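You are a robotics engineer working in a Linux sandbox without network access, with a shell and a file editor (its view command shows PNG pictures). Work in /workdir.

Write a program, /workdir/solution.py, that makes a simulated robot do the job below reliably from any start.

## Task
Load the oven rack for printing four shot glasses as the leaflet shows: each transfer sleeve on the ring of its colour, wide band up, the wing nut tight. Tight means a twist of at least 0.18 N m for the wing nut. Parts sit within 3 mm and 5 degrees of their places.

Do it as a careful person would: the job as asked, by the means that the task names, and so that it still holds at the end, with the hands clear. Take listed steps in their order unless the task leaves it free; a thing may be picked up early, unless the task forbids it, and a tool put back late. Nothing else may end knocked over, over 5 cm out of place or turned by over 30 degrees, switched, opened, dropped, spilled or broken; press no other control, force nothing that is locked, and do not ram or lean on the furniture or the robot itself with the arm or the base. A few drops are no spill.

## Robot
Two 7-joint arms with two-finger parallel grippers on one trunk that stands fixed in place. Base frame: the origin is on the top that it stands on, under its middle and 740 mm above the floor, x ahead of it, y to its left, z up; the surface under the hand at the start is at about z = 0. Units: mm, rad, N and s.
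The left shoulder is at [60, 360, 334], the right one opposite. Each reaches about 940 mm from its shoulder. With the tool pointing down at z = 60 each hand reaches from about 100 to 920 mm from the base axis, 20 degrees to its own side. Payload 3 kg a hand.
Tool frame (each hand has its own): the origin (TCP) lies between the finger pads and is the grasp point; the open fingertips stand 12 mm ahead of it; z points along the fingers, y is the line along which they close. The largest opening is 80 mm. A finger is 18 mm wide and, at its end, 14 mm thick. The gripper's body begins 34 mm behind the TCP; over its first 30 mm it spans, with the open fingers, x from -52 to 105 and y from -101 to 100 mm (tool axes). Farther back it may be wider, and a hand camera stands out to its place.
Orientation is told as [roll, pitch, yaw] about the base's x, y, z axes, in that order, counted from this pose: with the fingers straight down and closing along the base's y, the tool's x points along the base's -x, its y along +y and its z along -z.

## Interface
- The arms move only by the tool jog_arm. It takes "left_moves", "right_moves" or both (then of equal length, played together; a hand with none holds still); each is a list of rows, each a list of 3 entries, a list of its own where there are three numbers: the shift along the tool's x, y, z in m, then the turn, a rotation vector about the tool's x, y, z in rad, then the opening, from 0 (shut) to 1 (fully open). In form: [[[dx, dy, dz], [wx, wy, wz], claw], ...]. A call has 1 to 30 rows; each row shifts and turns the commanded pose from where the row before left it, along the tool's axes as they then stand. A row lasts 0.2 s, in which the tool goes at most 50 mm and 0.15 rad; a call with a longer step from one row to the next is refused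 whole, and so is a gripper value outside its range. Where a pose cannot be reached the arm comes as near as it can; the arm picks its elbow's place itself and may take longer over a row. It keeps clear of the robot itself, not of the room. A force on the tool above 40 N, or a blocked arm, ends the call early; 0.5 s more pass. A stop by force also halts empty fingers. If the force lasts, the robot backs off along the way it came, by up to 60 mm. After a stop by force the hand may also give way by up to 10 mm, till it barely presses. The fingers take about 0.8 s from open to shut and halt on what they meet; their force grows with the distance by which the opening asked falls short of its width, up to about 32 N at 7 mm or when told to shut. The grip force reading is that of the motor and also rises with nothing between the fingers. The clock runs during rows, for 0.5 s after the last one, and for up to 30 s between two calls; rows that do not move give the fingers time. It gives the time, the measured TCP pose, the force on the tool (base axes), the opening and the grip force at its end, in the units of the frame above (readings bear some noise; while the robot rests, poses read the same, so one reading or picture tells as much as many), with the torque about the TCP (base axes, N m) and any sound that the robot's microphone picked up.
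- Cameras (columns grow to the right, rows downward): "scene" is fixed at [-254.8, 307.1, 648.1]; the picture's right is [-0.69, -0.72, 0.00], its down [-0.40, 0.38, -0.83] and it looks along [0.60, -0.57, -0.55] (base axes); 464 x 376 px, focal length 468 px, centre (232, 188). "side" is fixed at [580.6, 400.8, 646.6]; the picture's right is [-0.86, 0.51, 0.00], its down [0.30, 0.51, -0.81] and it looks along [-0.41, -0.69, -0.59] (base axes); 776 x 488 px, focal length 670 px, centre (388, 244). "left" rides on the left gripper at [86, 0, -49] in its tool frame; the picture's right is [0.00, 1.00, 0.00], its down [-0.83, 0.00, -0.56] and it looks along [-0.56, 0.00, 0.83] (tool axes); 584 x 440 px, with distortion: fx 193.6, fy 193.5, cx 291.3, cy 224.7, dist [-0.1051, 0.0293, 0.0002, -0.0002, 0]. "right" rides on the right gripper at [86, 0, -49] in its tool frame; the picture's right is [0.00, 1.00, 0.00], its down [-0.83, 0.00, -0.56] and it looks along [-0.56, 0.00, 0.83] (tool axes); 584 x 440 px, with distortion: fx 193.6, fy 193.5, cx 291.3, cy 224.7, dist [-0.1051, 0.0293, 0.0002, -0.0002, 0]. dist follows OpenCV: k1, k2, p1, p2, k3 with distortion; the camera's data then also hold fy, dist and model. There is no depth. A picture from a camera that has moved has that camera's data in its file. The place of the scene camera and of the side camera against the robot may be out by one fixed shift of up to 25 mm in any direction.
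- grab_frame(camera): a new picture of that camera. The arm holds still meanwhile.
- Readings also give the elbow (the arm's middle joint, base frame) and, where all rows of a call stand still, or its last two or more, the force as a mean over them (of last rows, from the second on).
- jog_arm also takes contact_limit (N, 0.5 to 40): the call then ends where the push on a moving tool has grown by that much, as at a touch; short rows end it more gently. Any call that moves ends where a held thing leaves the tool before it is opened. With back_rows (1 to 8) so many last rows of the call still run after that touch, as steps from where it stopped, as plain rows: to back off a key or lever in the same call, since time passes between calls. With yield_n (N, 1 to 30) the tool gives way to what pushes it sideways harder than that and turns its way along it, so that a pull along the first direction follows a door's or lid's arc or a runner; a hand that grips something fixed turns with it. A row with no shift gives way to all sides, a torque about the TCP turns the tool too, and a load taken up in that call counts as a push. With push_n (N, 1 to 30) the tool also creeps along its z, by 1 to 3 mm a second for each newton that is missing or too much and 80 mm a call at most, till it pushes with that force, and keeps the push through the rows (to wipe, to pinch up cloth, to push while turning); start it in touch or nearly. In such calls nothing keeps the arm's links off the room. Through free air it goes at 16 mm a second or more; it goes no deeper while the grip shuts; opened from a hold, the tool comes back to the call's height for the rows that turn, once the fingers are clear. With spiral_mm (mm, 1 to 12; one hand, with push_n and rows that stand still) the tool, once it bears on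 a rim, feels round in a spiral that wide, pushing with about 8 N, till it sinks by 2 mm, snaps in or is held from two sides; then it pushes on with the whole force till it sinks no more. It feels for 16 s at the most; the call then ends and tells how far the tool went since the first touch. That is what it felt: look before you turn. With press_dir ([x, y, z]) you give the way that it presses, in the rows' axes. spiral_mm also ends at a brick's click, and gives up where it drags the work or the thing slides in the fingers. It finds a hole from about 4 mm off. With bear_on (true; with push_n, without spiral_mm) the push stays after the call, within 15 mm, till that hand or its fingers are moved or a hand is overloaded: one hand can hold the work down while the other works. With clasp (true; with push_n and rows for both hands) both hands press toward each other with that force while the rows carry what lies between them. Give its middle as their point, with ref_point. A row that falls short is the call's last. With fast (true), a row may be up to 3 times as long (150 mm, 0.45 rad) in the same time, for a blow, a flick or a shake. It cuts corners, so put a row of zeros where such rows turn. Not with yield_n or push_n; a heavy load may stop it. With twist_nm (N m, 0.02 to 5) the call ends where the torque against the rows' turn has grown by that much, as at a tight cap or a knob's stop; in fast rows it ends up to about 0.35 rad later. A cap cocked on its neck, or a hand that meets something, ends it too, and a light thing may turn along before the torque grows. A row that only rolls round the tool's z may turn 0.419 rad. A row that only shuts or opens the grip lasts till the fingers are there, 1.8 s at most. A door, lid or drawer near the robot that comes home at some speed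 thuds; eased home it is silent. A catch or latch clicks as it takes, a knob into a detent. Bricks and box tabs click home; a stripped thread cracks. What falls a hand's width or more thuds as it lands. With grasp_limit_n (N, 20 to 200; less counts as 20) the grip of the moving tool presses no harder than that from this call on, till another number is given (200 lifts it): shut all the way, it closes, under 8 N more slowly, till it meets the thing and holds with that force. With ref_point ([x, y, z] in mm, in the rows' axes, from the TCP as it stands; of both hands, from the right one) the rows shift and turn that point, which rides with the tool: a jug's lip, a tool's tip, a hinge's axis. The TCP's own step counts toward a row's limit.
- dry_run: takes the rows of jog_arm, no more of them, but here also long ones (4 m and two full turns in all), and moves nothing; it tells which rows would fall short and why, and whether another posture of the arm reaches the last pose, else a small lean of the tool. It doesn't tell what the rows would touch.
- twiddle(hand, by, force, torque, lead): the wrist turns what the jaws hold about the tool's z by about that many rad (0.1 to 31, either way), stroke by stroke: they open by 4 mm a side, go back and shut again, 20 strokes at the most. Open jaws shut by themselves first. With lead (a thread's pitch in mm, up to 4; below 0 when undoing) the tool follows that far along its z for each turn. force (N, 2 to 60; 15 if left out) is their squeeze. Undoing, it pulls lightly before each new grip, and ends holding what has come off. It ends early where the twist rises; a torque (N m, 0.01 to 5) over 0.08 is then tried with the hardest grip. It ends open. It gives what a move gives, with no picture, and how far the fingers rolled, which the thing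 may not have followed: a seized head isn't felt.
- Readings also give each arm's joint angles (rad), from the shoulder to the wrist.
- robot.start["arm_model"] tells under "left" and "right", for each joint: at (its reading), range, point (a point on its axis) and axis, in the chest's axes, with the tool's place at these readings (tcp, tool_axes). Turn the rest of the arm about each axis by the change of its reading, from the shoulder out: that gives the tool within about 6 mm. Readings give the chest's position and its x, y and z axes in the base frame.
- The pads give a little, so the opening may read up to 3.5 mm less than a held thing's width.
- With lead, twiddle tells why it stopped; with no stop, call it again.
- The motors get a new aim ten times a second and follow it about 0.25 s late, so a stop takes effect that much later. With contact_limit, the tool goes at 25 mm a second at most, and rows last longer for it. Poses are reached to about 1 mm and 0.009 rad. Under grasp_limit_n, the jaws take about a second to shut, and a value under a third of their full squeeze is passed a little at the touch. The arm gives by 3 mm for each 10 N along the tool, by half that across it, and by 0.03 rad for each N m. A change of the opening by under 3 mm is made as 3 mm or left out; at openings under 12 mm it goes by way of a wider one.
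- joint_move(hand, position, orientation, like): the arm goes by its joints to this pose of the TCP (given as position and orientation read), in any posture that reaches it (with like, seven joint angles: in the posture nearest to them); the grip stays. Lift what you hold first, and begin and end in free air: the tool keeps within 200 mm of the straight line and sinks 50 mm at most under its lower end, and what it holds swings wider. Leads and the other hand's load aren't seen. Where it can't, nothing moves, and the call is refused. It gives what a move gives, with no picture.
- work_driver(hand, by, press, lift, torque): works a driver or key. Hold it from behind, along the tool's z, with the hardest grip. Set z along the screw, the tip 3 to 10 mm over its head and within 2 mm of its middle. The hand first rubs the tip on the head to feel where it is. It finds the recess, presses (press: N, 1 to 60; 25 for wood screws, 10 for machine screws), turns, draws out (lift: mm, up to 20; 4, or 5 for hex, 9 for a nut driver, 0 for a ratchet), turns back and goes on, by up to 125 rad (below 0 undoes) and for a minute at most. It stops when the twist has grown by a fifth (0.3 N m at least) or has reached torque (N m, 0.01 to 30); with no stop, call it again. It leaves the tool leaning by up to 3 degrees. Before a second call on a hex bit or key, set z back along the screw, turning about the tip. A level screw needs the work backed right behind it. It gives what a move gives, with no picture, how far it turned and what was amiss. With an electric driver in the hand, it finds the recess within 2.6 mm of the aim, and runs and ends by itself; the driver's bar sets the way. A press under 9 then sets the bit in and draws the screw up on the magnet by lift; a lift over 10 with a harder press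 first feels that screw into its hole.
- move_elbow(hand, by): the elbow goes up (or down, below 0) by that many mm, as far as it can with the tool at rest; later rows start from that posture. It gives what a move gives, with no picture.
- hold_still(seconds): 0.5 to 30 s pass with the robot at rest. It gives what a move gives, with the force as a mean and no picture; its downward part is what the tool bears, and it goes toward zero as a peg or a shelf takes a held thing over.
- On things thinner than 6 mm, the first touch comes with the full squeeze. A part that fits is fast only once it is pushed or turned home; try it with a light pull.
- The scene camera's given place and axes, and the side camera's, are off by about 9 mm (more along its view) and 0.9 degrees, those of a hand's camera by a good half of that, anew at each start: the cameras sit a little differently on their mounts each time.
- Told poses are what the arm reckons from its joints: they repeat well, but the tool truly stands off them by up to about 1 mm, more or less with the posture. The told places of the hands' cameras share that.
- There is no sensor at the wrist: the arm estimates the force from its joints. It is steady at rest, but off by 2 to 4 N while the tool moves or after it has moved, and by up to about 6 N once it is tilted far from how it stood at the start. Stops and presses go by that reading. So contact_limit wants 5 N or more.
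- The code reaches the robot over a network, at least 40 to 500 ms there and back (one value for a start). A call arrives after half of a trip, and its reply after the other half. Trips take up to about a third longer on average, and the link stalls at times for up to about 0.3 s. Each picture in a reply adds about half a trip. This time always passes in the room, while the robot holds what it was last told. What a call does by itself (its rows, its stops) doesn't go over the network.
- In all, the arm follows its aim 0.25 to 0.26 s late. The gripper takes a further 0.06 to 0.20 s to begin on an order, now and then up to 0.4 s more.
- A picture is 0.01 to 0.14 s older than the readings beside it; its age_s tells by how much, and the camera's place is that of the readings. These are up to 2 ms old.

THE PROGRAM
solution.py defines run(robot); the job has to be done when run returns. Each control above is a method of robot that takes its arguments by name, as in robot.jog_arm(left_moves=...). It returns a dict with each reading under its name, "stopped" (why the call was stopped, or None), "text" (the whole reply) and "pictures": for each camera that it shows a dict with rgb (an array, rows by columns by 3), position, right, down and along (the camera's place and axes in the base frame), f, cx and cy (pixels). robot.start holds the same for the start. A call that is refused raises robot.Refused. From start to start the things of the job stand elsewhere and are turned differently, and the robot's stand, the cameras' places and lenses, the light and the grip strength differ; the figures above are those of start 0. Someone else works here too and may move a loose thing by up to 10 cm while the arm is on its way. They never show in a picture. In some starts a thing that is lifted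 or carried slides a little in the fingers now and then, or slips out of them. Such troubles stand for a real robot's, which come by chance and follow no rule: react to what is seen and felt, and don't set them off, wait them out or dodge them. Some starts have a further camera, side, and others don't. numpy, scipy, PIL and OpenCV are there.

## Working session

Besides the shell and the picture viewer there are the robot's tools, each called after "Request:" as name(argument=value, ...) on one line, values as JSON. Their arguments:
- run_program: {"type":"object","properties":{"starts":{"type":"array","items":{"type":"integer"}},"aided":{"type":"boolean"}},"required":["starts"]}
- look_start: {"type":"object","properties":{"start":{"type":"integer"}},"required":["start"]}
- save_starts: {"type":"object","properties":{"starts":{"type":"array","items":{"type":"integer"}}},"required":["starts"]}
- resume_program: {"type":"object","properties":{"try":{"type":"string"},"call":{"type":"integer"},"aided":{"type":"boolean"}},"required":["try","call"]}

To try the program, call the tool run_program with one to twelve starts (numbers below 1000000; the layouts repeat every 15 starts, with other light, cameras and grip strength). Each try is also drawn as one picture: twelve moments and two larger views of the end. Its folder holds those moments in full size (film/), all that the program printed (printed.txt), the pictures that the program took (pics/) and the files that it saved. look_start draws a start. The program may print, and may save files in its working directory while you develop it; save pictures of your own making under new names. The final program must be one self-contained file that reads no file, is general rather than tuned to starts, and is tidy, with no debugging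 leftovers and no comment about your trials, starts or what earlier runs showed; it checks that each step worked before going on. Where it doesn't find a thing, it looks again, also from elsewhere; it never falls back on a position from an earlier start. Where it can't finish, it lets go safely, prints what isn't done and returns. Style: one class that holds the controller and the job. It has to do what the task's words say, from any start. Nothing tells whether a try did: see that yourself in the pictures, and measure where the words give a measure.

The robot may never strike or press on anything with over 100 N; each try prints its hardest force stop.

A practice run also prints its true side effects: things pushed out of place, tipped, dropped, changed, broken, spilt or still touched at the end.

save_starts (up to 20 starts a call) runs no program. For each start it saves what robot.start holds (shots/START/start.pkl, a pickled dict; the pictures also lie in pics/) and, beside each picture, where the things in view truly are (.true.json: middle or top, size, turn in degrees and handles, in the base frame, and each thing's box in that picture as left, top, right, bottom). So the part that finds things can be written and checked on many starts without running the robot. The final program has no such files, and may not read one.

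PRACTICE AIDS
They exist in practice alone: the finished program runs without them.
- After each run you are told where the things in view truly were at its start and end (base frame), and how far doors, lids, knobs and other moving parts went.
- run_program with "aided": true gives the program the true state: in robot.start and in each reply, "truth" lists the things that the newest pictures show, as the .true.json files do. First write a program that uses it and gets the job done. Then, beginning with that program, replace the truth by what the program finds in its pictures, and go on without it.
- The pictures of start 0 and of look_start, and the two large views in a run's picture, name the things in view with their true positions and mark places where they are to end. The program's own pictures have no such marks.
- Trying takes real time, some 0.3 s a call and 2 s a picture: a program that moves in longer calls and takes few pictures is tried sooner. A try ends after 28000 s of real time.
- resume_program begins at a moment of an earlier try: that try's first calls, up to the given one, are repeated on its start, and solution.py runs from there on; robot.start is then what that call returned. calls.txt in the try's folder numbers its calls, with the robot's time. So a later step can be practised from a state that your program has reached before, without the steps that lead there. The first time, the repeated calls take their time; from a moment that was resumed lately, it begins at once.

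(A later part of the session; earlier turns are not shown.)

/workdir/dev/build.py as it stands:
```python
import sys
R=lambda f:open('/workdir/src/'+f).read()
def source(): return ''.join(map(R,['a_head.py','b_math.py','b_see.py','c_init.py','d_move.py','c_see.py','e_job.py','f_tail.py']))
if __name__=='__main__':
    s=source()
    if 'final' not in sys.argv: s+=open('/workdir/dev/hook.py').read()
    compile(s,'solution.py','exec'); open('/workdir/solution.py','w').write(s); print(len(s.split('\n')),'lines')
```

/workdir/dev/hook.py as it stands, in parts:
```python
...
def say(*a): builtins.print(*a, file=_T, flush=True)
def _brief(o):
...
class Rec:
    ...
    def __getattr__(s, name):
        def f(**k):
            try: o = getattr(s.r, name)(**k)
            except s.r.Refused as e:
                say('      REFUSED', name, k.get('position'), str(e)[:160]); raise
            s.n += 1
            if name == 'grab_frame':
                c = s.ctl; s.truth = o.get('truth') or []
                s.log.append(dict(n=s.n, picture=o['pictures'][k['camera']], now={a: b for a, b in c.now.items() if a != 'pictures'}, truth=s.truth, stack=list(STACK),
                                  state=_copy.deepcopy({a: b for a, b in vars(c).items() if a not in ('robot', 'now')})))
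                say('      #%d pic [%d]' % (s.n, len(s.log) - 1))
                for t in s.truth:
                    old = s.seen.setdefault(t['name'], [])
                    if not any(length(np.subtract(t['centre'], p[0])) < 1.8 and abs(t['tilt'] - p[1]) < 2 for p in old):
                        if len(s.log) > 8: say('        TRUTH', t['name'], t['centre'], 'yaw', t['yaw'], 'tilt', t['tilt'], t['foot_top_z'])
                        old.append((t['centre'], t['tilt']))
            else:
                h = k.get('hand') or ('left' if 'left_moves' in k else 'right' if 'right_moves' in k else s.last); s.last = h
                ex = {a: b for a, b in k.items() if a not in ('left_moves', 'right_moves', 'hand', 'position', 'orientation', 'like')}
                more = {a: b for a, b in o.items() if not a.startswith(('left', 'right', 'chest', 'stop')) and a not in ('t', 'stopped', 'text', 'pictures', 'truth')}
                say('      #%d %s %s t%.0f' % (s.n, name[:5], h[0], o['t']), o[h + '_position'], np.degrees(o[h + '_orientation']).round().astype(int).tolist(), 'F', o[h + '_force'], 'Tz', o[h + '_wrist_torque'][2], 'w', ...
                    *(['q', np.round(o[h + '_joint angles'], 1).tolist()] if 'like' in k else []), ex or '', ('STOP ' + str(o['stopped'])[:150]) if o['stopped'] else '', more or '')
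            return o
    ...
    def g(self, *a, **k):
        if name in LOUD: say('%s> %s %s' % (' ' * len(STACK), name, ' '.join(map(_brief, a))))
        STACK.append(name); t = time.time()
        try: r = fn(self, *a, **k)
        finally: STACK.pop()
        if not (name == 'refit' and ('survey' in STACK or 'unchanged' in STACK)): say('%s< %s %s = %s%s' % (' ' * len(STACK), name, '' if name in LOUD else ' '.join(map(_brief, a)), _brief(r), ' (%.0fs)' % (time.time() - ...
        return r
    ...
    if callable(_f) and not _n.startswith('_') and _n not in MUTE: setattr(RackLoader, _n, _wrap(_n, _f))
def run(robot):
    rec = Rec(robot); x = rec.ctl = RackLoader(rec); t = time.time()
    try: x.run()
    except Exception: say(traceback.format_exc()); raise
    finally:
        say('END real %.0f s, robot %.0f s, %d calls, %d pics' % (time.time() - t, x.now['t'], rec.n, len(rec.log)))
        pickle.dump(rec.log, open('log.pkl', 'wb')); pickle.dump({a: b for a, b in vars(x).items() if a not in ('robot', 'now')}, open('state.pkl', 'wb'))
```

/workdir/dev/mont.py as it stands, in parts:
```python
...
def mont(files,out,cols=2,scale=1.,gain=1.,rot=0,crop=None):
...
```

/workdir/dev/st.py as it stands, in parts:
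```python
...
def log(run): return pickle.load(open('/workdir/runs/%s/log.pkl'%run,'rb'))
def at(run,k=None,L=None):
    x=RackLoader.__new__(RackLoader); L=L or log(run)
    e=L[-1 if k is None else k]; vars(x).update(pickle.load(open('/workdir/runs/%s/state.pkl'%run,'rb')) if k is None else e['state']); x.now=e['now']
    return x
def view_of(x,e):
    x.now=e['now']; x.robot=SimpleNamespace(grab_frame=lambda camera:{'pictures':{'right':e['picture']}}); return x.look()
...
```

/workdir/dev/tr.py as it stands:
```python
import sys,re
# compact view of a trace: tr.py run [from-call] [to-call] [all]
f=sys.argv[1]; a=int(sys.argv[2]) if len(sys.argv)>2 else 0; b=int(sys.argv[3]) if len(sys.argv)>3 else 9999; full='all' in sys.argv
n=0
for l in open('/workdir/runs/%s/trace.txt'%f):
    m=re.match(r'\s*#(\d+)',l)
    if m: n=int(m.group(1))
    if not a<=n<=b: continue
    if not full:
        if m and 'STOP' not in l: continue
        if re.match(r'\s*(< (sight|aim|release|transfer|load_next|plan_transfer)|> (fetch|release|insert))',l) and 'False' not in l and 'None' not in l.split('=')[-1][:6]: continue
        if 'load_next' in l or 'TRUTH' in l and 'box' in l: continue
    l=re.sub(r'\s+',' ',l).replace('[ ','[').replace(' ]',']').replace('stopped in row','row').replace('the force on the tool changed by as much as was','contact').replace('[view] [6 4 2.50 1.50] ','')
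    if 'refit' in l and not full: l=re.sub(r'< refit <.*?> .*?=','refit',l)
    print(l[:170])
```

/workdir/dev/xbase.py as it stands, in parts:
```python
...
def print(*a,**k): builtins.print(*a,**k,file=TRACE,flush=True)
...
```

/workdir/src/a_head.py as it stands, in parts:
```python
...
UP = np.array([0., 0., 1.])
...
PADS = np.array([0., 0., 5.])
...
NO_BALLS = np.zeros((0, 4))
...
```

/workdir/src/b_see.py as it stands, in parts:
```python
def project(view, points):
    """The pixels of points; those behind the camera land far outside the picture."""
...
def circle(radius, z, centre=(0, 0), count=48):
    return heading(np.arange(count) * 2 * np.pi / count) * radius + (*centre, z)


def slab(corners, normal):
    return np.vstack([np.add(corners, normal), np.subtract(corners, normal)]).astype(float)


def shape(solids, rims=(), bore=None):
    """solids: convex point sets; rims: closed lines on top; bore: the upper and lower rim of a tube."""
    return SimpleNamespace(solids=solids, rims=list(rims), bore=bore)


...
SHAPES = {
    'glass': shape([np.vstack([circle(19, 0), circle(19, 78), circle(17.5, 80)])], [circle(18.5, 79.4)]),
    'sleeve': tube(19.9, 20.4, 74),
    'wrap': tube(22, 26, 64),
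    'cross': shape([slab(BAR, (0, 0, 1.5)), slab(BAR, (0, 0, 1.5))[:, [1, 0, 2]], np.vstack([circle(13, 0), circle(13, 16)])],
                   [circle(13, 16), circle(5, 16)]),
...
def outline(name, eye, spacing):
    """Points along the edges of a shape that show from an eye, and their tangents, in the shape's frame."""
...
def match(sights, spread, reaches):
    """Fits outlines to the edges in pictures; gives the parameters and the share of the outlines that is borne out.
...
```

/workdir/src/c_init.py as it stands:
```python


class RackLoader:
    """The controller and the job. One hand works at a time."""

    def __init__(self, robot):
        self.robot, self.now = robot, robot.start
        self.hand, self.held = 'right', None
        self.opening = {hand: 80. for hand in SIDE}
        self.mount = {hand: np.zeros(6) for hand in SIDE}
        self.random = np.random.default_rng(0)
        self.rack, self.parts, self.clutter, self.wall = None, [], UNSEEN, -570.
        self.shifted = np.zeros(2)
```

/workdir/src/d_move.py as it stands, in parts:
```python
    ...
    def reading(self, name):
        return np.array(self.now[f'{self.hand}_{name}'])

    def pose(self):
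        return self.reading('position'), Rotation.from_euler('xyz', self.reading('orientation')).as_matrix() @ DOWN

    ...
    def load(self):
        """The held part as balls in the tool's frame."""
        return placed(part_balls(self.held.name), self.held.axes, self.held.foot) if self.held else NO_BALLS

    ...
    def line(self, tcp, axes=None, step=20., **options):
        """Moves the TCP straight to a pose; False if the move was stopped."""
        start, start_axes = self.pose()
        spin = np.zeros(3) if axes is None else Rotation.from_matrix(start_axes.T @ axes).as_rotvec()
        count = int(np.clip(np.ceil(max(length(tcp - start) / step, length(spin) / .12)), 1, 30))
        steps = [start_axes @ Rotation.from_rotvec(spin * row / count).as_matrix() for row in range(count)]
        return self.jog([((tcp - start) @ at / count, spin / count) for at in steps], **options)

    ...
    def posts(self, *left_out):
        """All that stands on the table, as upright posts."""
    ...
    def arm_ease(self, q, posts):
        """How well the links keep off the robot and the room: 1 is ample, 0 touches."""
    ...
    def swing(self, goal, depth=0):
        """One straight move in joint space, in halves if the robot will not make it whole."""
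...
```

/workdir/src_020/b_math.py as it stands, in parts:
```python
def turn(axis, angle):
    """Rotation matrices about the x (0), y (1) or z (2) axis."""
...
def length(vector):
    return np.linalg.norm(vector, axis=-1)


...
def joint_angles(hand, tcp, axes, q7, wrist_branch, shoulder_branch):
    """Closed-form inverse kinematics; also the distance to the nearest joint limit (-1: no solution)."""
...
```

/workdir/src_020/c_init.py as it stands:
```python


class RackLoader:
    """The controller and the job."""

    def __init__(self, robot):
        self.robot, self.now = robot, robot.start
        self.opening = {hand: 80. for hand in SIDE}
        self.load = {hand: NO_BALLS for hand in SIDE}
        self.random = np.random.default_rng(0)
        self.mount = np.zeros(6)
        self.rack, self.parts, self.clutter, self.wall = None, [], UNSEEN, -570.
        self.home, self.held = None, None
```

```bash
cd /workdir; python dev/tr.py 021_start6 520 690 all | cut -c1-175 | grep -v "hold_\|refit <rack\|< aim\|pic \[\|joint r\|spot_\|w 55\.\|views_from" | tail -78; echo; python dev/tr.py 021_start3 112 124 all | cut -c1-150
```

```text
 < plan_transfer <nut [438.46 -343.86 -0.] y168 q0.59> <nut [277.63 -397.17 111.7] y5 @rod> = {pitch=0.45 side=0 ease=0.94 pick={yaw=8.96 ease=1.02 hover=[438.46 -343.86 
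 > transfer <nut [438.46 -343.86 -0.] y168 q0.59> <nut [277.63 -397.17 111.7] y5 @rod> {pitch=0.45 side=0 ease=0.94 pick={yaw=8.96 ease=1.02 hover=[438.46 -343.86 154.]} 
 > fetch <nut [438.46 -343.86 -0.] y168 q0.59> {pitch=0.45 side=0 ease=0.94 pick={yaw=8.96 ease=1.02 hover=[438.46 -343.86 154.]} place={yaw=5.84 ease=1.16 hover=[313.84 
 #599 jog_a r t716 [436.4, -342.9, 169.4] [0, 26, 153] F [1.0, 0.0, -0.4] Tz -0.15 w 33.8 0.1 
 < refit <nut [438.46 -343.86 -0.] y168 q0.59> = <nut [440.12 -343.14 -0.] y170 q0.61> 
 < sight <nut [440.12 -343.14 -0.] y170 q0.59> = True 
 #601 jog_a r t719 [437.8, -342.0, 40.7] [0, 26, 155] F [1.5, -0.9, 0.6] Tz 0.04 w 33.8 0.0 
 < refit <nut [440.12 -343.14 -0.] y170 q0.59> = <nut [440.84 -344.13 -0.] y168 q0.60> 
 < sight <nut [440.84 -344.13 -0.] y168 q0.59> = True 
 #603 jog_a r t720 [438.7, -343.2, 37.2] [0, 26, 153] F [2.8, 0.2, 0.5] Tz -0.04 w 33.8 0.0 
 #604 jog_a r t721 [438.9, -343.7, 15.4] [0, 26, 153] F [0.1, 0.6, 1.2] Tz -0.13 w 33.8 0.0 {'contact_limit': 7} 
 #605 jog_a r t722 [438.8, -343.6, 15.3] [0, 26, 153] F [0.6, 0.5, 0.4] Tz -0.22 w 16.0 39.8 
 #606 jog_a r t724 [439.5, -343.3, 40.9] [0, 26, 153] F [1.9, 0.3, -1.7] Tz -0.29 w 16.0 40.1 
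 #607 jog_a r t726 [437.4, -342.9, 169.5] [0, 26, 153] F [1.9, -0.5, 0.0] Tz -0.28 w 16.0 40.2 
 TRUTH wing nut [437.0, -343.0, 165.0] yaw -2.0 tilt 1 [154.0, 176.0] 
 < measure_held view = [0.48 [0.6 0.6 -0.35 -0.17 0.47 2.72]] 
 < fetch = True (13s) 
 > deliver <nut [440.84 -344.13 -0.] y168 q0.59> <nut [277.63 -397.17 111.7] y5 @rod> {yaw=5.84 ease=1.16 hover=[313.84 -414.16 148.]} -0.18 
 REFUSED joint_move [515.6776993883884, -468.23443231919117, 170.0080240995989] it found no way there; nothing moved 
 > insert rod -0.18 
 TRUTH wing nut [316.0, -415.0, 159.0] yaw 179.0 tilt 1 [148.0, 170.0] 
 < measure_held view = [0.50 [0.3 0.13 -0.37 -0.16 0.42 -0.26]] 
 #613 jog_a r t733 [277.3, -398.3, 141.5] [0, 25, -28] F [2.6, -2.1, -1.7] Tz 0.13 w 16.0 40.2 
 < measure_held view = [0.48 [0.77 -0.11 -0.34 -0.13 0.21 0.17]] 
 #615 jog_a r t734 [277.0, -397.5, 142.2] [0, 25, -28] F [1.6, -2.0, -2.3] Tz -0.04 w 16.0 40.0 
 TRUTH wing nut [277.0, -397.0, 138.0] yaw 176.0 tilt 2 [126.0, 149.0] 
 < measure_held view = [0.48 [0.27 -0.09 -0.44 -0.12 -0.54 0.06]] 
 #617 jog_a r t735 [276.1, -398.2, 141.9] [1, 25, -28] F [2.2, -1.2, -2.9] Tz 0.0 w 16.0 39.6 
 < measure_held view = [0.48 [0.34 0.32 0.07 -0.11 0.01 -0.14]] 
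 #619 jog_a r t736 [277.0, -397.6, 143.0] [1, 26, -27] F [1.3, -0.2, -2.6] Tz -0.03 w 16.0 40.8 
 #620 jog_a r t738 [276.0, -398.1, 132.6] [1, 25, -28] F [3.1, -1.3, -1.8] Tz -0.15 w 16.0 40.4 {'contact_limit': 6} STOP row 1 (right hand): contact asked; the commanded
 #621 jog_a r t739 [276.5, -397.7, 142.7] [1, 26, -27] F [0.8, -0.7, -3.0] Tz -0.18 w 16.0 40.1 
 < measure_held view = [0.50 [-0.14 -0.28 -0.31 -0.16 -0.21 -0.01]] 
 #623 jog_a r t741 [277.3, -397.2, 127.0] [1, 26, -28] F [6.3, 0.2, -2.2] Tz 0.15 w 16.0 39.9 {'contact_limit': 6} STOP row 1 (right hand): contact asked; the commanded p
 < insert = True (11s) 
 #624 jog_a r t742 [277.3, -397.2, 127.0] [1, 26, -28] F [3.4, -1.2, -0.3] Tz 0.15 w 34.0 0.1 
 #625 jog_a r t743 [276.3, -397.6, 152.7] [1, 25, -27] F [1.8, -0.5, -2.5] Tz -0.23 w 34.0 0.0 
 #626 jog_a r t744 [314.5, -415.0, 165.1] [1, 26, -28] F [1.3, -3.2, -2.1] Tz -0.32 w 34.0 0.1 
 TRUTH wing nut [277.0, -397.0, 122.0] yaw 176.0 tilt 0 [111.0, 133.0] 
 < refit <nut [277.61 -396.6 111.7] y-10 q0.59 @rod> [view] = <nut [276.86 -396.69 111.7] y-6 q0.64 @rod> 
 < deliver = True (18s) 
 < transfer = True (31s) 
 < load_next nut [rod] = True (31s) 
< load_all nut = None (218s) 
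> tighten 
 < plan_turning <nut [277.61 -396.6 111.7] y-10 q0.59 @rod> = {ease=1.29 yaw=4.71} 
 #637 joint l t758 [277.5, -396.7, 186.9] [0, 0, -90] F [0.6, 1.6, 0.2] Tz -0.13 w 80.0 0.0 q [0.9, 1.2, 1.0, 0.9, -0.9, 1.4, -0.0] 
 #638 jog_a l t759 [277.6, -396.7, 186.9] [0, 0, -90] F [0.6, 1.7, 0.3] Tz -0.11 w 56.0 0.1 
 #640 jog_a l t761 [277.4, -396.3, 186.5] [0, 0, 180] F [1.5, 0.6, 0.1] Tz -0.13 w 56.0 0.1 
 #642 jog_a l t762 [278.4, -396.6, 187.0] [0, 0, 90] F [1.4, 1.9, -2.1] Tz -0.17 w 56.0 0.0 
 < twist 10 = -0.16 (4s) 
 < calibrate <rack [276.74 -397.16 0.83] y5 q0.72> [view view view] = True 
 < find_rack [view view view] = True 
 < refit <nut [278.58 -396.13 111.7] y-9 q0.59 @rod> [view view view] = <nut [277.42 -396.72 110.01] y-3 q0.68 @rod> 
 #654 jog_a l t776 [277.1, -397.1, 186.9] [0, 0, 177] F [0.5, -0.5, -1.5] Tz -0.23 w 56.0 0.0 
 #655 jog_a l t777 [278.1, -396.5, 153.9] [0, 0, 177] F [1.4, 1.3, -1.2] Tz -0.03 w 56.0 0.0 
 #656 jog_a l t778 [278.2, -396.8, 127.8] [0, 0, 177] F [1.5, -0.7, -0.9] Tz -0.06 w 56.0 0.0 {'contact_limit': 7} 
 #657 jog_a l t779 [278.1, -397.0, 127.9] [0, 0, 177] F [1.8, -5.7, -1.0] Tz -0.11 w 17.0 39.9 
 #658 jog_a l t782 [276.8, -398.0, 127.7] [0, 0, 90] F [1.2, -7.2, -0.8] Tz -0.16 w 17.0 39.9 {'twist_nm': 0.25} 
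 < twist 3 = -0.16 (4s) 
 #662 jog_a l t787 [276.7, -398.0, 127.7] [0, 0, 90] F [1.1, 0.0, -0.7] Tz -0.18 w 56.0 0.0 
 #663 jog_a l t790 [278.2, -396.1, 128.1] [0, 0, -89] F [1.4, 1.2, -1.0] Tz -0.19 w 56.0 0.1 
 #664 jog_a l t791 [276.9, -397.0, 128.0] [0, 0, -90] F [-1.5, 2.4, -1.8] Tz -0.16 w 17.0 39.6 
 #665 jog_a l t797 [277.0, -397.1, 127.4] [0, 0, 91] F [-1.0, -2.5, -2.0] Tz -0.18 w 17.0 40.1 {'twist_nm': 0.25} 
 < twist 3 = -0.17 (4s) 
 #669 jog_a l t802 [277.7, -396.5, 127.4] [0, 0, 91] F [0.6, -0.9, -1.5] Tz -0.13 w 56.0 0.0 
 #670 jog_a l t804 [278.2, -396.5, 127.9] [0, 0, -88] F [2.5, 0.7, -2.0] Tz -0.13 w 56.0 0.0 
 #671 jog_a l t806 [276.9, -396.8, 127.5] [0, 0, -89] F [-0.5, 1.3, -2.2] Tz -0.18 w 17.0 39.4 
 #672 jog_a l t814 [276.9, -397.2, 127.1] [0, 0, 90] F [-1.3, -1.9, -1.4] Tz -0.23 w 17.0 40.5 {'twist_nm': 0.25} 
 < twist 3 = -0.24 (4s) 
 #676 jog_a l t818 [277.8, -396.7, 128.0] [0, 0, 90] F [-0.2, 1.0, -2.7] Tz -0.14 w 56.0 0.1 
 #677 jog_a l t821 [278.4, -395.9, 128.1] [0, 0, -89] F [1.2, 0.3, -0.8] Tz -0.12 w 56.0 0.0 
 #678 jog_a l t822 [276.9, -396.1, 127.9] [0, 0, -90] F [-1.1, 1.5, -0.2] Tz -0.1 w 16.8 39.9 
 #679 jog_a l t828 [276.9, -397.8, 127.2] [0, 0, 89] F [1.7, -4.9, -1.4] Tz -0.18 w 16.7 39.5 {'twist_nm': 0.25} 
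 < twist 3 = -0.16 (5s) 
 #685 jog_a l t837 [277.1, -396.6, 128.0] [0, 0, -90] F [0.6, 0.1, -1.4] Tz -0.09 w 16.7 40.3 
 #686 jog_a l t842 [276.9, -396.9, 127.1] [0, 0, 89] F [-0.5, -2.5, -1.3] Tz -0.02 w 16.7 39.7 {'twist_nm': 0.25} 
 < twist 3 = -0.04 (3s) 

 #112 jog_a r t146 [132.6, -514.7, 73.6] [0, 34, -45] F [1.1, -1.0, 1.4] Tz 0.27 w 54.2 0.1 {'contact_limit': 7} 
 #113 jog_a r t148 [132.5, -514.7, 73.7] [0, 34, -45] F [0.9, -1.2, 1.5] Tz 0.24 w 37.4 21.4 
 #114 jog_a r t149 [132.5, -514.4, 99.3] [0, 34, -45] F [1.2, -0.1, 0.4] Tz 0.1 w 36.5 21.1 
 #115 jog_a r t151 [131.6, -515.7, 178.8] [0, 34, -45] F [2.3, -0.9, -1.0] Tz 0.06 w 36.5 21.1 
 #116 pic [33] 
 TRUTH white shot glass [130.0, -513.0, 129.0] yaw -124.0 tilt 1 [89.0, 169.0] 
 < measure_held view = [0.37 [0.44 -0.77 -0.55 0.28 1. 0.]] 
 < fetch = True (7s) 
 > deliver <glass [130.01 -513.09 -0.] y0 q0.63> <glass [315.71 -425.4 8.26] y-0 @green> {yaw=5.50 ease=1.39 hover=[343.92 -453.76 105.]} -0.00 
 #117 joint r t153 [374.9, -448.3, 228.5] [19, 2, 10] F [1.7, 0.6, 0.1] Tz 0.2 w 36.5 20.7 q [-1.6, -1.0, 1.1, 2.7, 1.0, 1.5, -1.3] 
 #118 joint r t155 [345.4, -455.5, 178.8] [0, 34, -45] F [0.4, 1.0, 0.9] Tz 0.2 w 36.5 21.4 q [-1.9, -1.0, 1.4, 2.6, 0.9, 1.7, -0.4] 
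 > insert green -0.00 
 #119 pic [34] 
 TRUTH white shot glass [344.0, -453.0, 129.0] yaw -124.0 tilt 1 [88.0, 169.0] 
 < measure_held view = [0.26 [-0.53 0.5 -0.95 0.37 -0.84 0.]] 
 < refit <rack [272.83 -382.29 0.26] y-0 q0.88> = <rack [272.97 -382.21 0.43] y-0 q0.92> 
 < aim green = [315.86 -425.32 8.43] 
 #120 jog_a r t156 [318.3, -426.7, 120.6] [-1, 33, -46] F [1.5, 1.4, 0.7] Tz 0.27 w 36.5 20.4 
 #121 pic [35] 
 TRUTH white shot glass [316.0, -425.0, 71.0] yaw -124.0 tilt 1 [31.0, 111.0] 
 < measure_held view = [0.33 [0.33 -0.2 -0.61 0.06 1.74 -0.]] 
 < refit <rack [272.97 -382.21 0.43] y-0 q0.92> = <rack [272.85 -382.41 0.42] y-0 q0.91> 
 < aim green = [315.72 -425.54 8.42] 
 #122 jog_a r t157 [318.2, -425.5, 121.3] [-1, 31, -45] F [0.7, 1.1, 1.6] Tz 0.17 w 36.5 20.9 
 #123 pic [36] 
 < measure_held view = [0.30 [0.16 -0.12 -0.12 0.03 -0.91 -0.]] 
 < refit <rack [272.85 -382.41 0.42] y-0 q0.91> = <rack [273.09 -382.65 0.52] y-0 q0.92> 
 < aim green = [315.96 -425.78 8.52] 
 #124 jog_a r t158 [317.4, -427.0, 120.6] [-1, 32, -45] F [1.0, 1.2, 1.8] Tz 0.24 w 36.5 20.6 
```

```bash
cd /workdir; head -5 runs/021_start0/calls.txt; grep -c REFUSED runs/021_start0/trace.txt; awk 'NR>=212 && NR<=224' runs/021_start0/calls.txt | cut -c1-200; for r in 0 3 6; do tail -n 1 runs/021_start$r/trace.txt; done; grep "TRUTH wing nut\|STOP.*held\|< fetch  = False" runs/021_start6/trace.txt | cut -c1-170 | sed -n 8,22p; ls runs/021_start6 | head; cat runs/021_start6/printed.txt | head
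```

```text
1 1.0 s jog_arm
2 2.5 s jog_arm
3 4.8 s joint_move
4 6.7 s joint_move
5 6.8 s grab_frame
0
212 249.9 s joint_move
213 250.7 s jog_arm
214 250.7 s grab_frame
215 252.2 s jog_arm
216 252.9 s jog_arm
217 253.7 s jog_arm
218 254.9 s jog_arm
219 255.6 s jog_arm
220 257.4 s joint_move
221 257.4 s grab_frame
222 259.0 s joint_move
223 259.0 s grab_frame
224 260.1 s joint_move
END real 330 s, robot 367 s, 299 calls, 102 pics
END real 153 s, robot 189 s, 155 calls, 46 pics
END real 796 s, robot 970 s, 753 calls, 213 pics
        TRUTH wing nut [278.0, -398.0, 136.0] yaw -175.0 tilt 3 [124.0, 148.0]
        TRUTH wing nut [408.0, -327.0, 162.0] yaw -4.0 tilt 12 [147.0, 178.0]
        TRUTH wing nut [442.0, -345.0, 11.0] yaw -12.0 tilt 0 [0.0, 22.0]
      #500 jog_a r t584 [441.9, -344.2, 40.8] [0, 26, 152] F [1.7, -0.2, -0.1] Tz -0.18 w 0.0 31.0  STOP stopped in row 4 (right hand): the held thing left the tool; the 
   < fetch  = False (10s)
        TRUTH wing nut [441.0, -343.0, 11.0] yaw -7.0 tilt 0 [0.0, 22.0]
        TRUTH wing nut [439.0, -344.0, 165.0] yaw -1.0 tilt 0 [154.0, 176.0]
        TRUTH wing nut [440.0, -344.0, 162.0] yaw 0.0 tilt 4 [150.0, 174.0]
        TRUTH wing nut [439.0, -343.0, 11.0] yaw -11.0 tilt 0 [0.0, 22.0]
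        TRUTH wing nut [437.0, -343.0, 165.0] yaw -2.0 tilt 1 [154.0, 176.0]
        TRUTH wing nut [316.0, -415.0, 159.0] yaw 179.0 tilt 1 [148.0, 170.0]
        TRUTH wing nut [277.0, -397.0, 138.0] yaw 176.0 tilt 2 [126.0, 149.0]
        TRUTH wing nut [277.0, -397.0, 122.0] yaw 176.0 tilt 0 [111.0, 133.0]
        TRUTH wing nut [278.0, -397.0, 115.0] yaw -92.0 tilt 0 [104.0, 126.0]
calls.txt
film
film.png
log.pkl
pics
printed.txt
solution.py
state.pkl
trace.txt
Traceback (most recent call last):
  File "solution.py", line 1286, in run
    try: x.run()
         ~~~~~^^
  File "solution.py", line 1221, in run
    self.tighten()
```

```bash
cd /workdir; cat > dev/t2.py <<'E'
from st import *
from mont import mont
L=log('021_start6'); ims=[]
for k in (143,145,158,159+14,196,200,209,210,212):
    e=L[k]; x=at('021_start6',k,L); v=view_of(x,e); t=[t for t in e['truth'] if 'nut' in t['name']]
    if not t: continue
    t=t[0]; c=project(v,np.array(t['centre'],float)); d=length(v.eye-t['centre']); h=int(193/d*32)
    im=cv2.getRectSubPix(e['picture']['rgb'],(2*h,2*h),tuple(c)); ims.append(cv2.resize(im,(330,330),interpolation=cv2.INTER_CUBIC)); print(k,t,round(d))
mont(ims,'/workdir/tmp/m.png',4,1,1.3)
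E
python dev/t2.py
```

```text
143 {'name': 'wing nut', 'centre': [278.0, -397.0, 136.0], 'size': [42.0, 18.0, 22.0], 'yaw': -176.0, 'tilt': 2, 'foot_top_z': [125.0, 147.0]} 98
145 {'name': 'wing nut', 'centre': [442.0, -345.0, 11.0], 'size': [42.0, 18.0, 22.0], 'yaw': -12.0, 'tilt': 0, 'foot_top_z': [0.0, 22.0]} 230
158 {'name': 'wing nut', 'centre': [442.0, -345.0, 11.0], 'size': [42.0, 18.0, 22.0], 'yaw': -12.0, 'tilt': 0, 'foot_top_z': [0.0, 22.0]} 119
173 {'name': 'wing nut', 'centre': [318.0, -404.0, 156.0], 'size': [42.0, 18.0, 22.0], 'yaw': 147.0, 'tilt': 2, 'foot_top_z': [145.0, 167.0]} 99
196 {'name': 'wing nut', 'centre': [439.0, -343.0, 11.0], 'size': [42.0, 18.0, 22.0], 'yaw': -11.0, 'tilt': 0, 'foot_top_z': [0.0, 22.0]} 240
200 {'name': 'wing nut', 'centre': [277.0, -398.0, 137.0], 'size': [42.0, 18.0, 22.0], 'yaw': 177.0, 'tilt': 2, 'foot_top_z': [125.0, 148.0]} 97Traceback (most recent call last):
  File "/workdir/dev/t2.py", line 5, in <module>
    e=L[k]; x=at('021_start6',k,L); v=view_of(x,e); t=[t for t in e['truth'] if 'nut' in t['name']]
                                      ~~~~~~~^^^^^
  File "/workdir/dev/st.py", line 10, in view_of
    x.now=e['now']; x.robot=SimpleNamespace(grab_frame=lambda camera:{'pictures':{'right':e['picture']}}); return x.look()
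                                                                                                                  ~~~~~~^^
  File "<string>", line 727, in look
KeyError: 'left'
```

View /workdir/tmp/m.png

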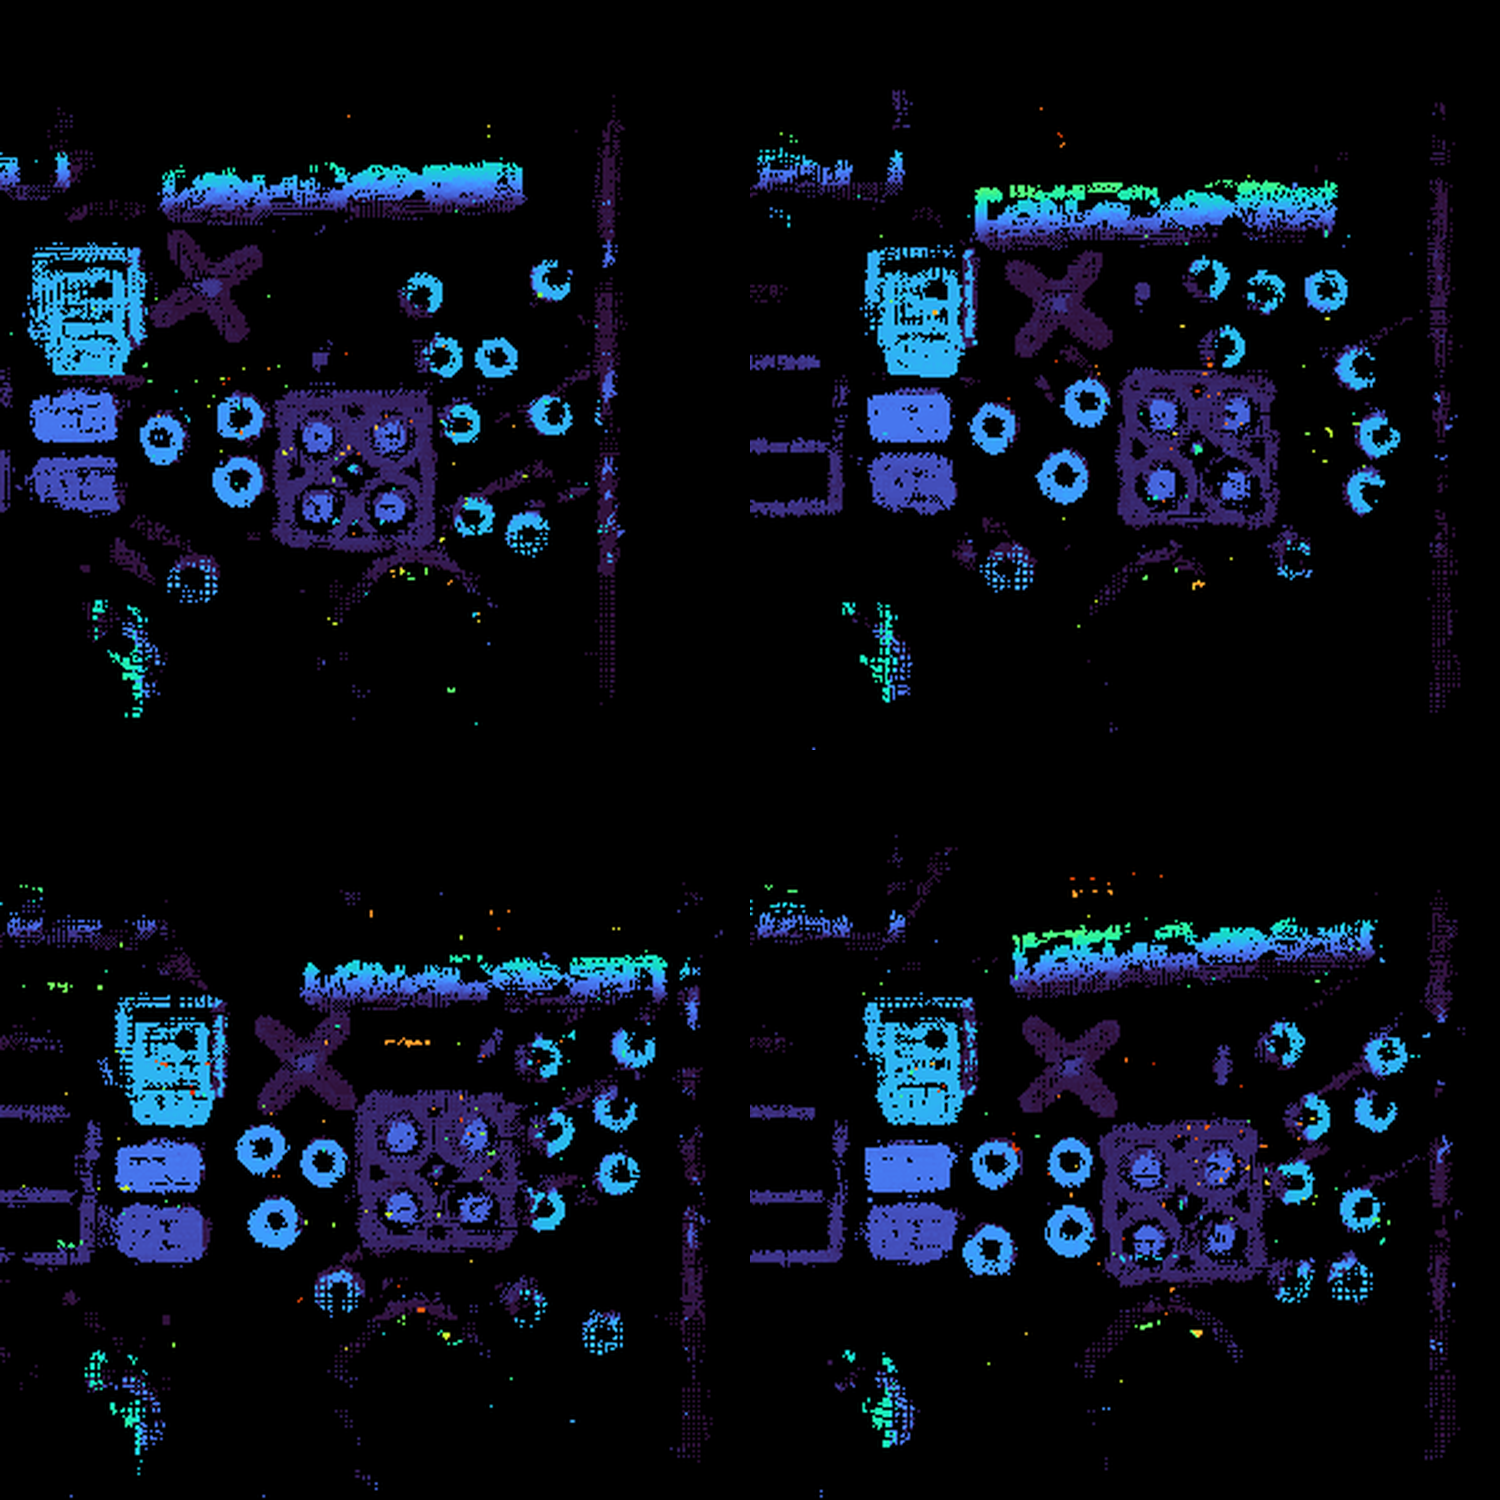

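```bash
cd /workdir; sed -i "s/{'right':e\['picture'\]}/{camera:e['picture']}/" dev/st.py; sed -i 's/(143,145,158,159+14,196,200,209,210,212)/(143,158,173,200,209,210,211,212)/' dev/t2.py; python dev/t2.py >/dev/null && echo ok
```

```text
ok
```

View /workdir/tmp/m.png

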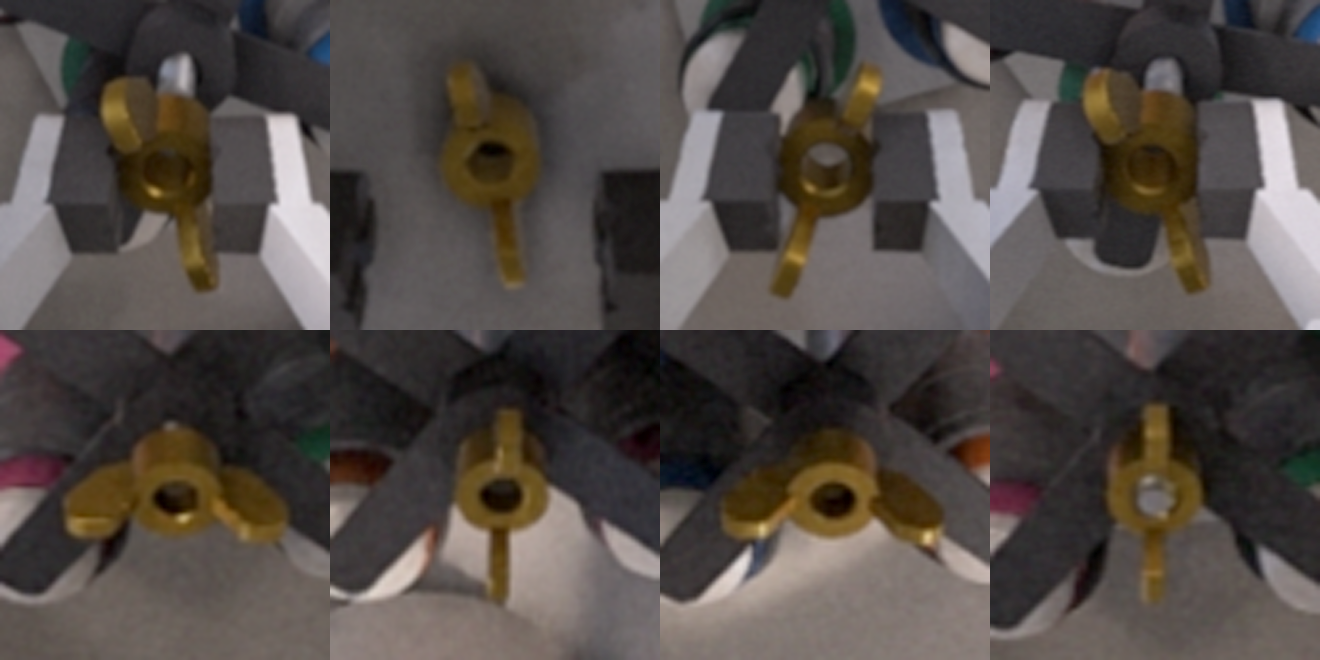

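```bash
cd /workdir; cat > dev/nutfit.py <<'E'
from st import *
L=log('021_start6'); data=[]
for k,e in enumerate(L):
    t=[t for t in e['truth'] if 'nut' in t['name']]
    if not t or t[0]['tilt']>0: continue
    t=t[0]
    if length(e['picture']['position']-t['centre'])>190 or (t['foot_top_z'][0] not in (0,111,104)): continue
    x=at('021_start6',k,L); 
    if x.hand=='left': x.mount=at('021_start6',L=L).mount
    x.held=None; v=view_of(x,e); data.append((v,np.array([*t['centre'][:2],t['foot_top_z'][0]]),np.radians(t['yaw'])))
print(len(data))
def build(p):
    r,h,bore,th,cx,cz,a,b,ang,root=p
    t=np.linspace(0,2*np.pi,14,endpoint=False); e=np.stack([a*np.cos(t),0*t,b*np.sin(t)],1)@turn(1,-ang).T+(cx,0,cz)
    W=np.vstack([e,[(8,0,root)]])
    SHAPES['nut']=shape([np.vstack([circle(r,0),circle(r,h)]),slab(W,(0,th,0)),slab(W,(0,th,0))*(-1,1,1)],[circle(r,h),circle(bore,h)]); return W
def score(show=False):
    q=[]
    for v,f,yaw in data:
        p,Q=match([('nut',NO_BALLS,lambda p:(v,f+p[:3],turn(2,yaw+p[3]/50)))],(2,2,.3,.3),(2.5,1.5)); q.append(Q)
        if show: print(f,p,round(Q,2))
    return np.mean(q)
print('old',score())
p=np.array([9,12.2,4.3,1.5,14.5,14,9,5.5,.9,4]); st=np.array([.3,.6,.3,.3,.7,.7,.7,.6,.15,1.5]); build(p); best=score(); print(best)
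for it in range(6):
    for i in range(len(p)):
        for s in (1,-1):
            q=p.copy(); q[i]+=s*st[i]; build(q); v=score()
            if v>best: best,p=v,q; break
    print(best,p,flush=True); st*=.75 if it else 1
print(build(p)); score(True)
from mont import mont
ims=[]
for v,f,yaw in data[-8:]:
    pp,Q=match([('nut',NO_BALLS,lambda p:(v,f+p[:3],turn(2,yaw+p[3]/50)))],(2,2,.3,.3),(2.5,1.5)); f=f+pp[:3]; A=turn(2,yaw+pp[3]/50)
    c=project(v,f+11*UP); h=int(193/length(v.eye-f)*32); im=cv2.resize(cv2.getRectSubPix(v.rgb.astype(np.uint8),(2*h+1,2*h+1),tuple(c)),(330,330),interpolation=cv2.INTER_CUBIC)
    for u in project(v,f+outline('nut',(v.eye-f)@A,.01)[0]@A.T): cv2.circle(im,tuple(np.rint((u-c)*330/(2*h+1)+164.5).astype(int)),1,(255,0,255),-1)
    ims.append(im)
mont(ims,'/workdir/tmp/m.png',4,1,1.3)
E
python dev/nutfit.py
python - <<'E'
s=open('/workdir/dev/hook.py').read()
s=s.replace("                say('      REFUSED'","                s.n += 1; say('      REFUSED'")
s=s.replace("    try: x.run()\n","""    try:
        if RESUME:
            import base64; vars(x).update(pickle.loads(base64.b64decode(RESUME[0]))); rec.n = RESUME[1]; exec(RESUME[2], globals(), dict(x=x, rec=rec))
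        else: x.run()
""")
s=s.replace("def run(robot):\n","RESUME = None\ndef run(robot):\n")
s=s.replace("                h = k.get('hand')","                if name == 'dry_run': say('      dry', o.get('text')); return o\n                h = k.get('hand')")
open('/workdir/dev/hook.py','w').write(s)
s=open('/workdir/dev/build.py').read()
s=s.replace("    compile(s,","""    if 'resume' in sys.argv:
        import pickle,base64,re
        run,n,code=sys.argv[2],int(sys.argv[3]),open(sys.argv[4]).read()
        L=pickle.load(open('/workdir/runs/%s/log.pkl'%run,'rb')); e=[e for e in L if e['n']<=n][-1]
        T=open('/workdir/runs/%s/trace.txt'%run).read(); extra=T[:T.index('#%d '%n)].count('REFUSED') if run<'022' else 0
        print('state of call',e['n'],e['stack'],'-> resume at call',n+extra)
        s=s.replace('RESUME = None','RESUME = %r'%((base64.b64encode(pickle.dumps(e['state'])),n+extra,code),))
    compile(s,""")
open('/workdir/dev/build.py','w').write(s)
E
cat > tmp/e1.py <<'E'
part=[p for p in x.parts if p.colour=='pink'][0]; say(_brief(part))
def dry(tcp,axes,count=8):
    s,A=x.pose(); spin=Rotation.from_matrix(A.T@axes).as_rotvec()
    x.robot.dry_run(right_moves=[[((tcp-s)@(A@Rotation.from_rotvec(spin*r/count).as_matrix())/count/1000).tolist(),(spin/count).tolist(),.7] for r in range(count)])
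globals().update(x=x)
A=x.pose()[1]; tcp=part.foot+66*UP-A@PADS
dry(tcp,A)
x.line(tcp+25*UP,A); say(x.now['text']); say(x.reading('joint angles'))
for z in (50,25,12,0):
    q0=x.reading('joint angles'); br=[g.ravel() for g in np.meshgrid(np.arange(-3.6,2,.02),[1,-1],[1,-1])]
    q,sl=joint_angles('right',tcp+z*UP,A,*br); ok=np.nonzero((sl>0)&(length(q-q0)<1.2))[0]; e=x.arm_ease(q[ok],x.posts(part)); k=ok[np.minimum(e,sl[ok]/.15).argmax()]
    say(z,q[k],sl[k],e.max()); say(x.swing(q[k]))
E
python dev/build.py resume 021_start0 214 tmp/e1.py
```

```text
13
old 0.5800682775802408
0.6476946540733166
0.6863649095300689 [ 9.   11.6   4.3   1.8  13.8  13.3   9.    6.1   1.05  2.5 ]
0.6961759399478601 [ 9.   12.2   4.3   1.8  13.8  14.    9.    6.1   1.05  1.  ]
0.697841351242907 [ 9.   12.2   4.3   1.8  13.8  14.    9.53  6.1   1.05  1.  ]
0.7002918030275269 [ 9.   12.54  4.3   1.8  13.8  13.61  9.53  5.76  1.05  1.  ]
0.7033566979910681 [ 9.   12.28  4.3   1.93 13.8  13.31  9.53  5.76  1.05  1.  ]
0.7033566979910681 [ 9.   12.28  4.3   1.93 13.8  13.31  9.53  5.76  1.05  1.  ]
[[18.54  0.   21.57]
 [15.9   0.   22.  ]
 [12.85  0.   20.7 ]
 [ 9.98  0.   17.94]
 [ 7.87  0.   14.27]
 [ 6.94  0.   10.4 ]
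 [ 7.36  0.    7.11]
 [ 9.06  0.    5.05]
 [11.7   0.    4.62]
 [14.75  0.    5.92]
 [17.62  0.    8.68]
 [19.73  0.   12.35]
 [20.66  0.   16.22]
 [20.24  0.   19.51]
 [ 8.    0.    1.  ]]
[ 445. -345.    0.] [ 0.93 -0.5  -0.04 -0.04] 0.72
[ 442. -345.    0.] [ 0.8   0.33 -0.05 -0.04] 0.68
[ 441. -343.    0.] [ 1.42 -0.11  0.02 -0.2 ] 0.72
[ 439. -343.    0.] [ 0.86 -0.53  0.    0.02] 0.62
[ 277. -397.  111.] [ 0.07  0.06  0.12 -0.03] 0.7
[ 277. -397.  111.] [-0.34  0.11  0.04  0.08] 0.67
[ 277. -397.  111.] [-0.34 -0.26  0.01 -0.04] 0.69
[ 277. -397.  111.] [-0.27 -0.29  0.1  -0.12] 0.68
[ 277. -397.  111.] [ 0.16 -0.43  0.05  0.04] 0.65
[ 277. -397.  111.] [ 0.48 -0.45  0.01  0.06] 0.75
[ 277. -397.  111.] [ 0.16  0.31 -0.01  0.07] 0.76
[ 277. -397.  111.] [0.15 0.85 0.02 0.01] 0.79
[ 278. -397.  104.] [-0.2   0.4  -0.03  0.07] 0.7
state of call 214 ['load_all', 'load_next', 'transfer', 'fetch', 'sight'] -> resume at call 214
1296 lines
```

View /workdir/tmp/m.png

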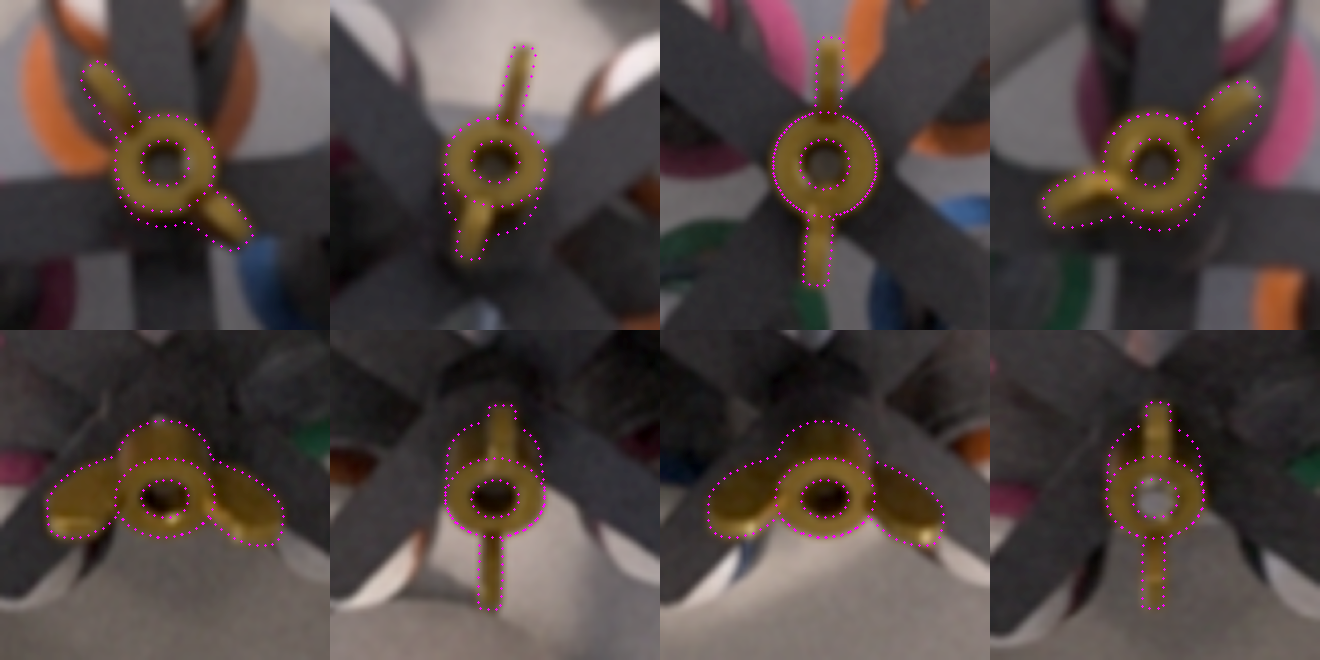

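Request:
resume_program(try="021_start0", call=214, aided=true)

```text
start 0: the program ran to its end; ended at 254 s after 15 calls; force stops 0; side effects: none; picture: runs/022_start0/film.png
truly, at the start (base frame, mm): oven rack middle [234.0, -286.0, 59.0], turned -90.0 degrees; white shot glass middle [179.0, -428.0, 40.0], turned -70.0 degrees; sunrise transfer sleeve middle [370.0, -455.0, 37.0], turned -89.0 degrees; silicone wrap middle [223.0, -147.0, 32.0], turned -76.0 degrees; white shot glass middle [292.0, -414.0, 40.0], turned -76.0 degrees; flower transfer sleeve middle [160.0, -494.0, 37.0], turned -84.0 degrees; silicone wrap middle [106.0, -93.0, 32.0], turned -85.0 degrees; white shot glass middle [446.0, -367.0, 40.0], turned -96.0 degrees; mountain transfer sleeve middle [464.0, -524.0, 37.0], turned -86.0 degrees; silicone wrap middle [299.0, -148.0, 32.0], turned -80.0 degrees; white shot glass middle [371.0, -392.0, 40.0], turned -81.0 degrees; wave transfer sleeve middle [302.0, -522.0, 37.0], turned -15.0 degrees; silicone wrap middle [275.0, -54.0, 32.0], turned -96.0 degrees; hold-down cross middle [456.0, -108.0, 8.0], turned -102.0 degrees; wing nut middle [369.0, -242.0, 11.0], turned -18.0 degrees; shipping label middle [412.0, 35.0, 75.0], turned -90.0 degrees
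truly, at the end (base frame, mm): oven rack middle [255.0, -265.0, 59.0], turned -90.0 degrees; white shot glass middle [299.0, -222.0, 48.0], turned 20.0 degrees; sunrise transfer sleeve middle [212.0, -222.0, 45.0], turned -43.0 degrees; silicone wrap middle [223.0, -147.0, 32.0], turned -76.0 degrees; white shot glass middle [299.0, -309.0, 48.0], turned -61.0 degrees; flower transfer sleeve middle [160.0, -494.0, 37.0], turned -84.0 degrees; silicone wrap middle [106.0, -93.0, 32.0], turned -85.0 degrees; white shot glass middle [211.0, -307.0, 48.0], turned 128.0 degrees; mountain transfer sleeve middle [298.0, -309.0, 45.0], turned -147.0 degrees; silicone wrap middle [299.0, -148.0, 32.0], turned -80.0 degrees; white shot glass middle [212.0, -222.0, 48.0], turned -66.0 degrees; wave transfer sleeve middle [298.0, -222.0, 45.0], turned -45.0 degrees; silicone wrap middle [275.0, -54.0, 32.0], turned -96.0 degrees; hold-down cross middle [456.0, -108.0, 8.0], turned -102.0 degrees; wing nut middle [369.0, -242.0, 11.0], turned -18.0 degrees
```

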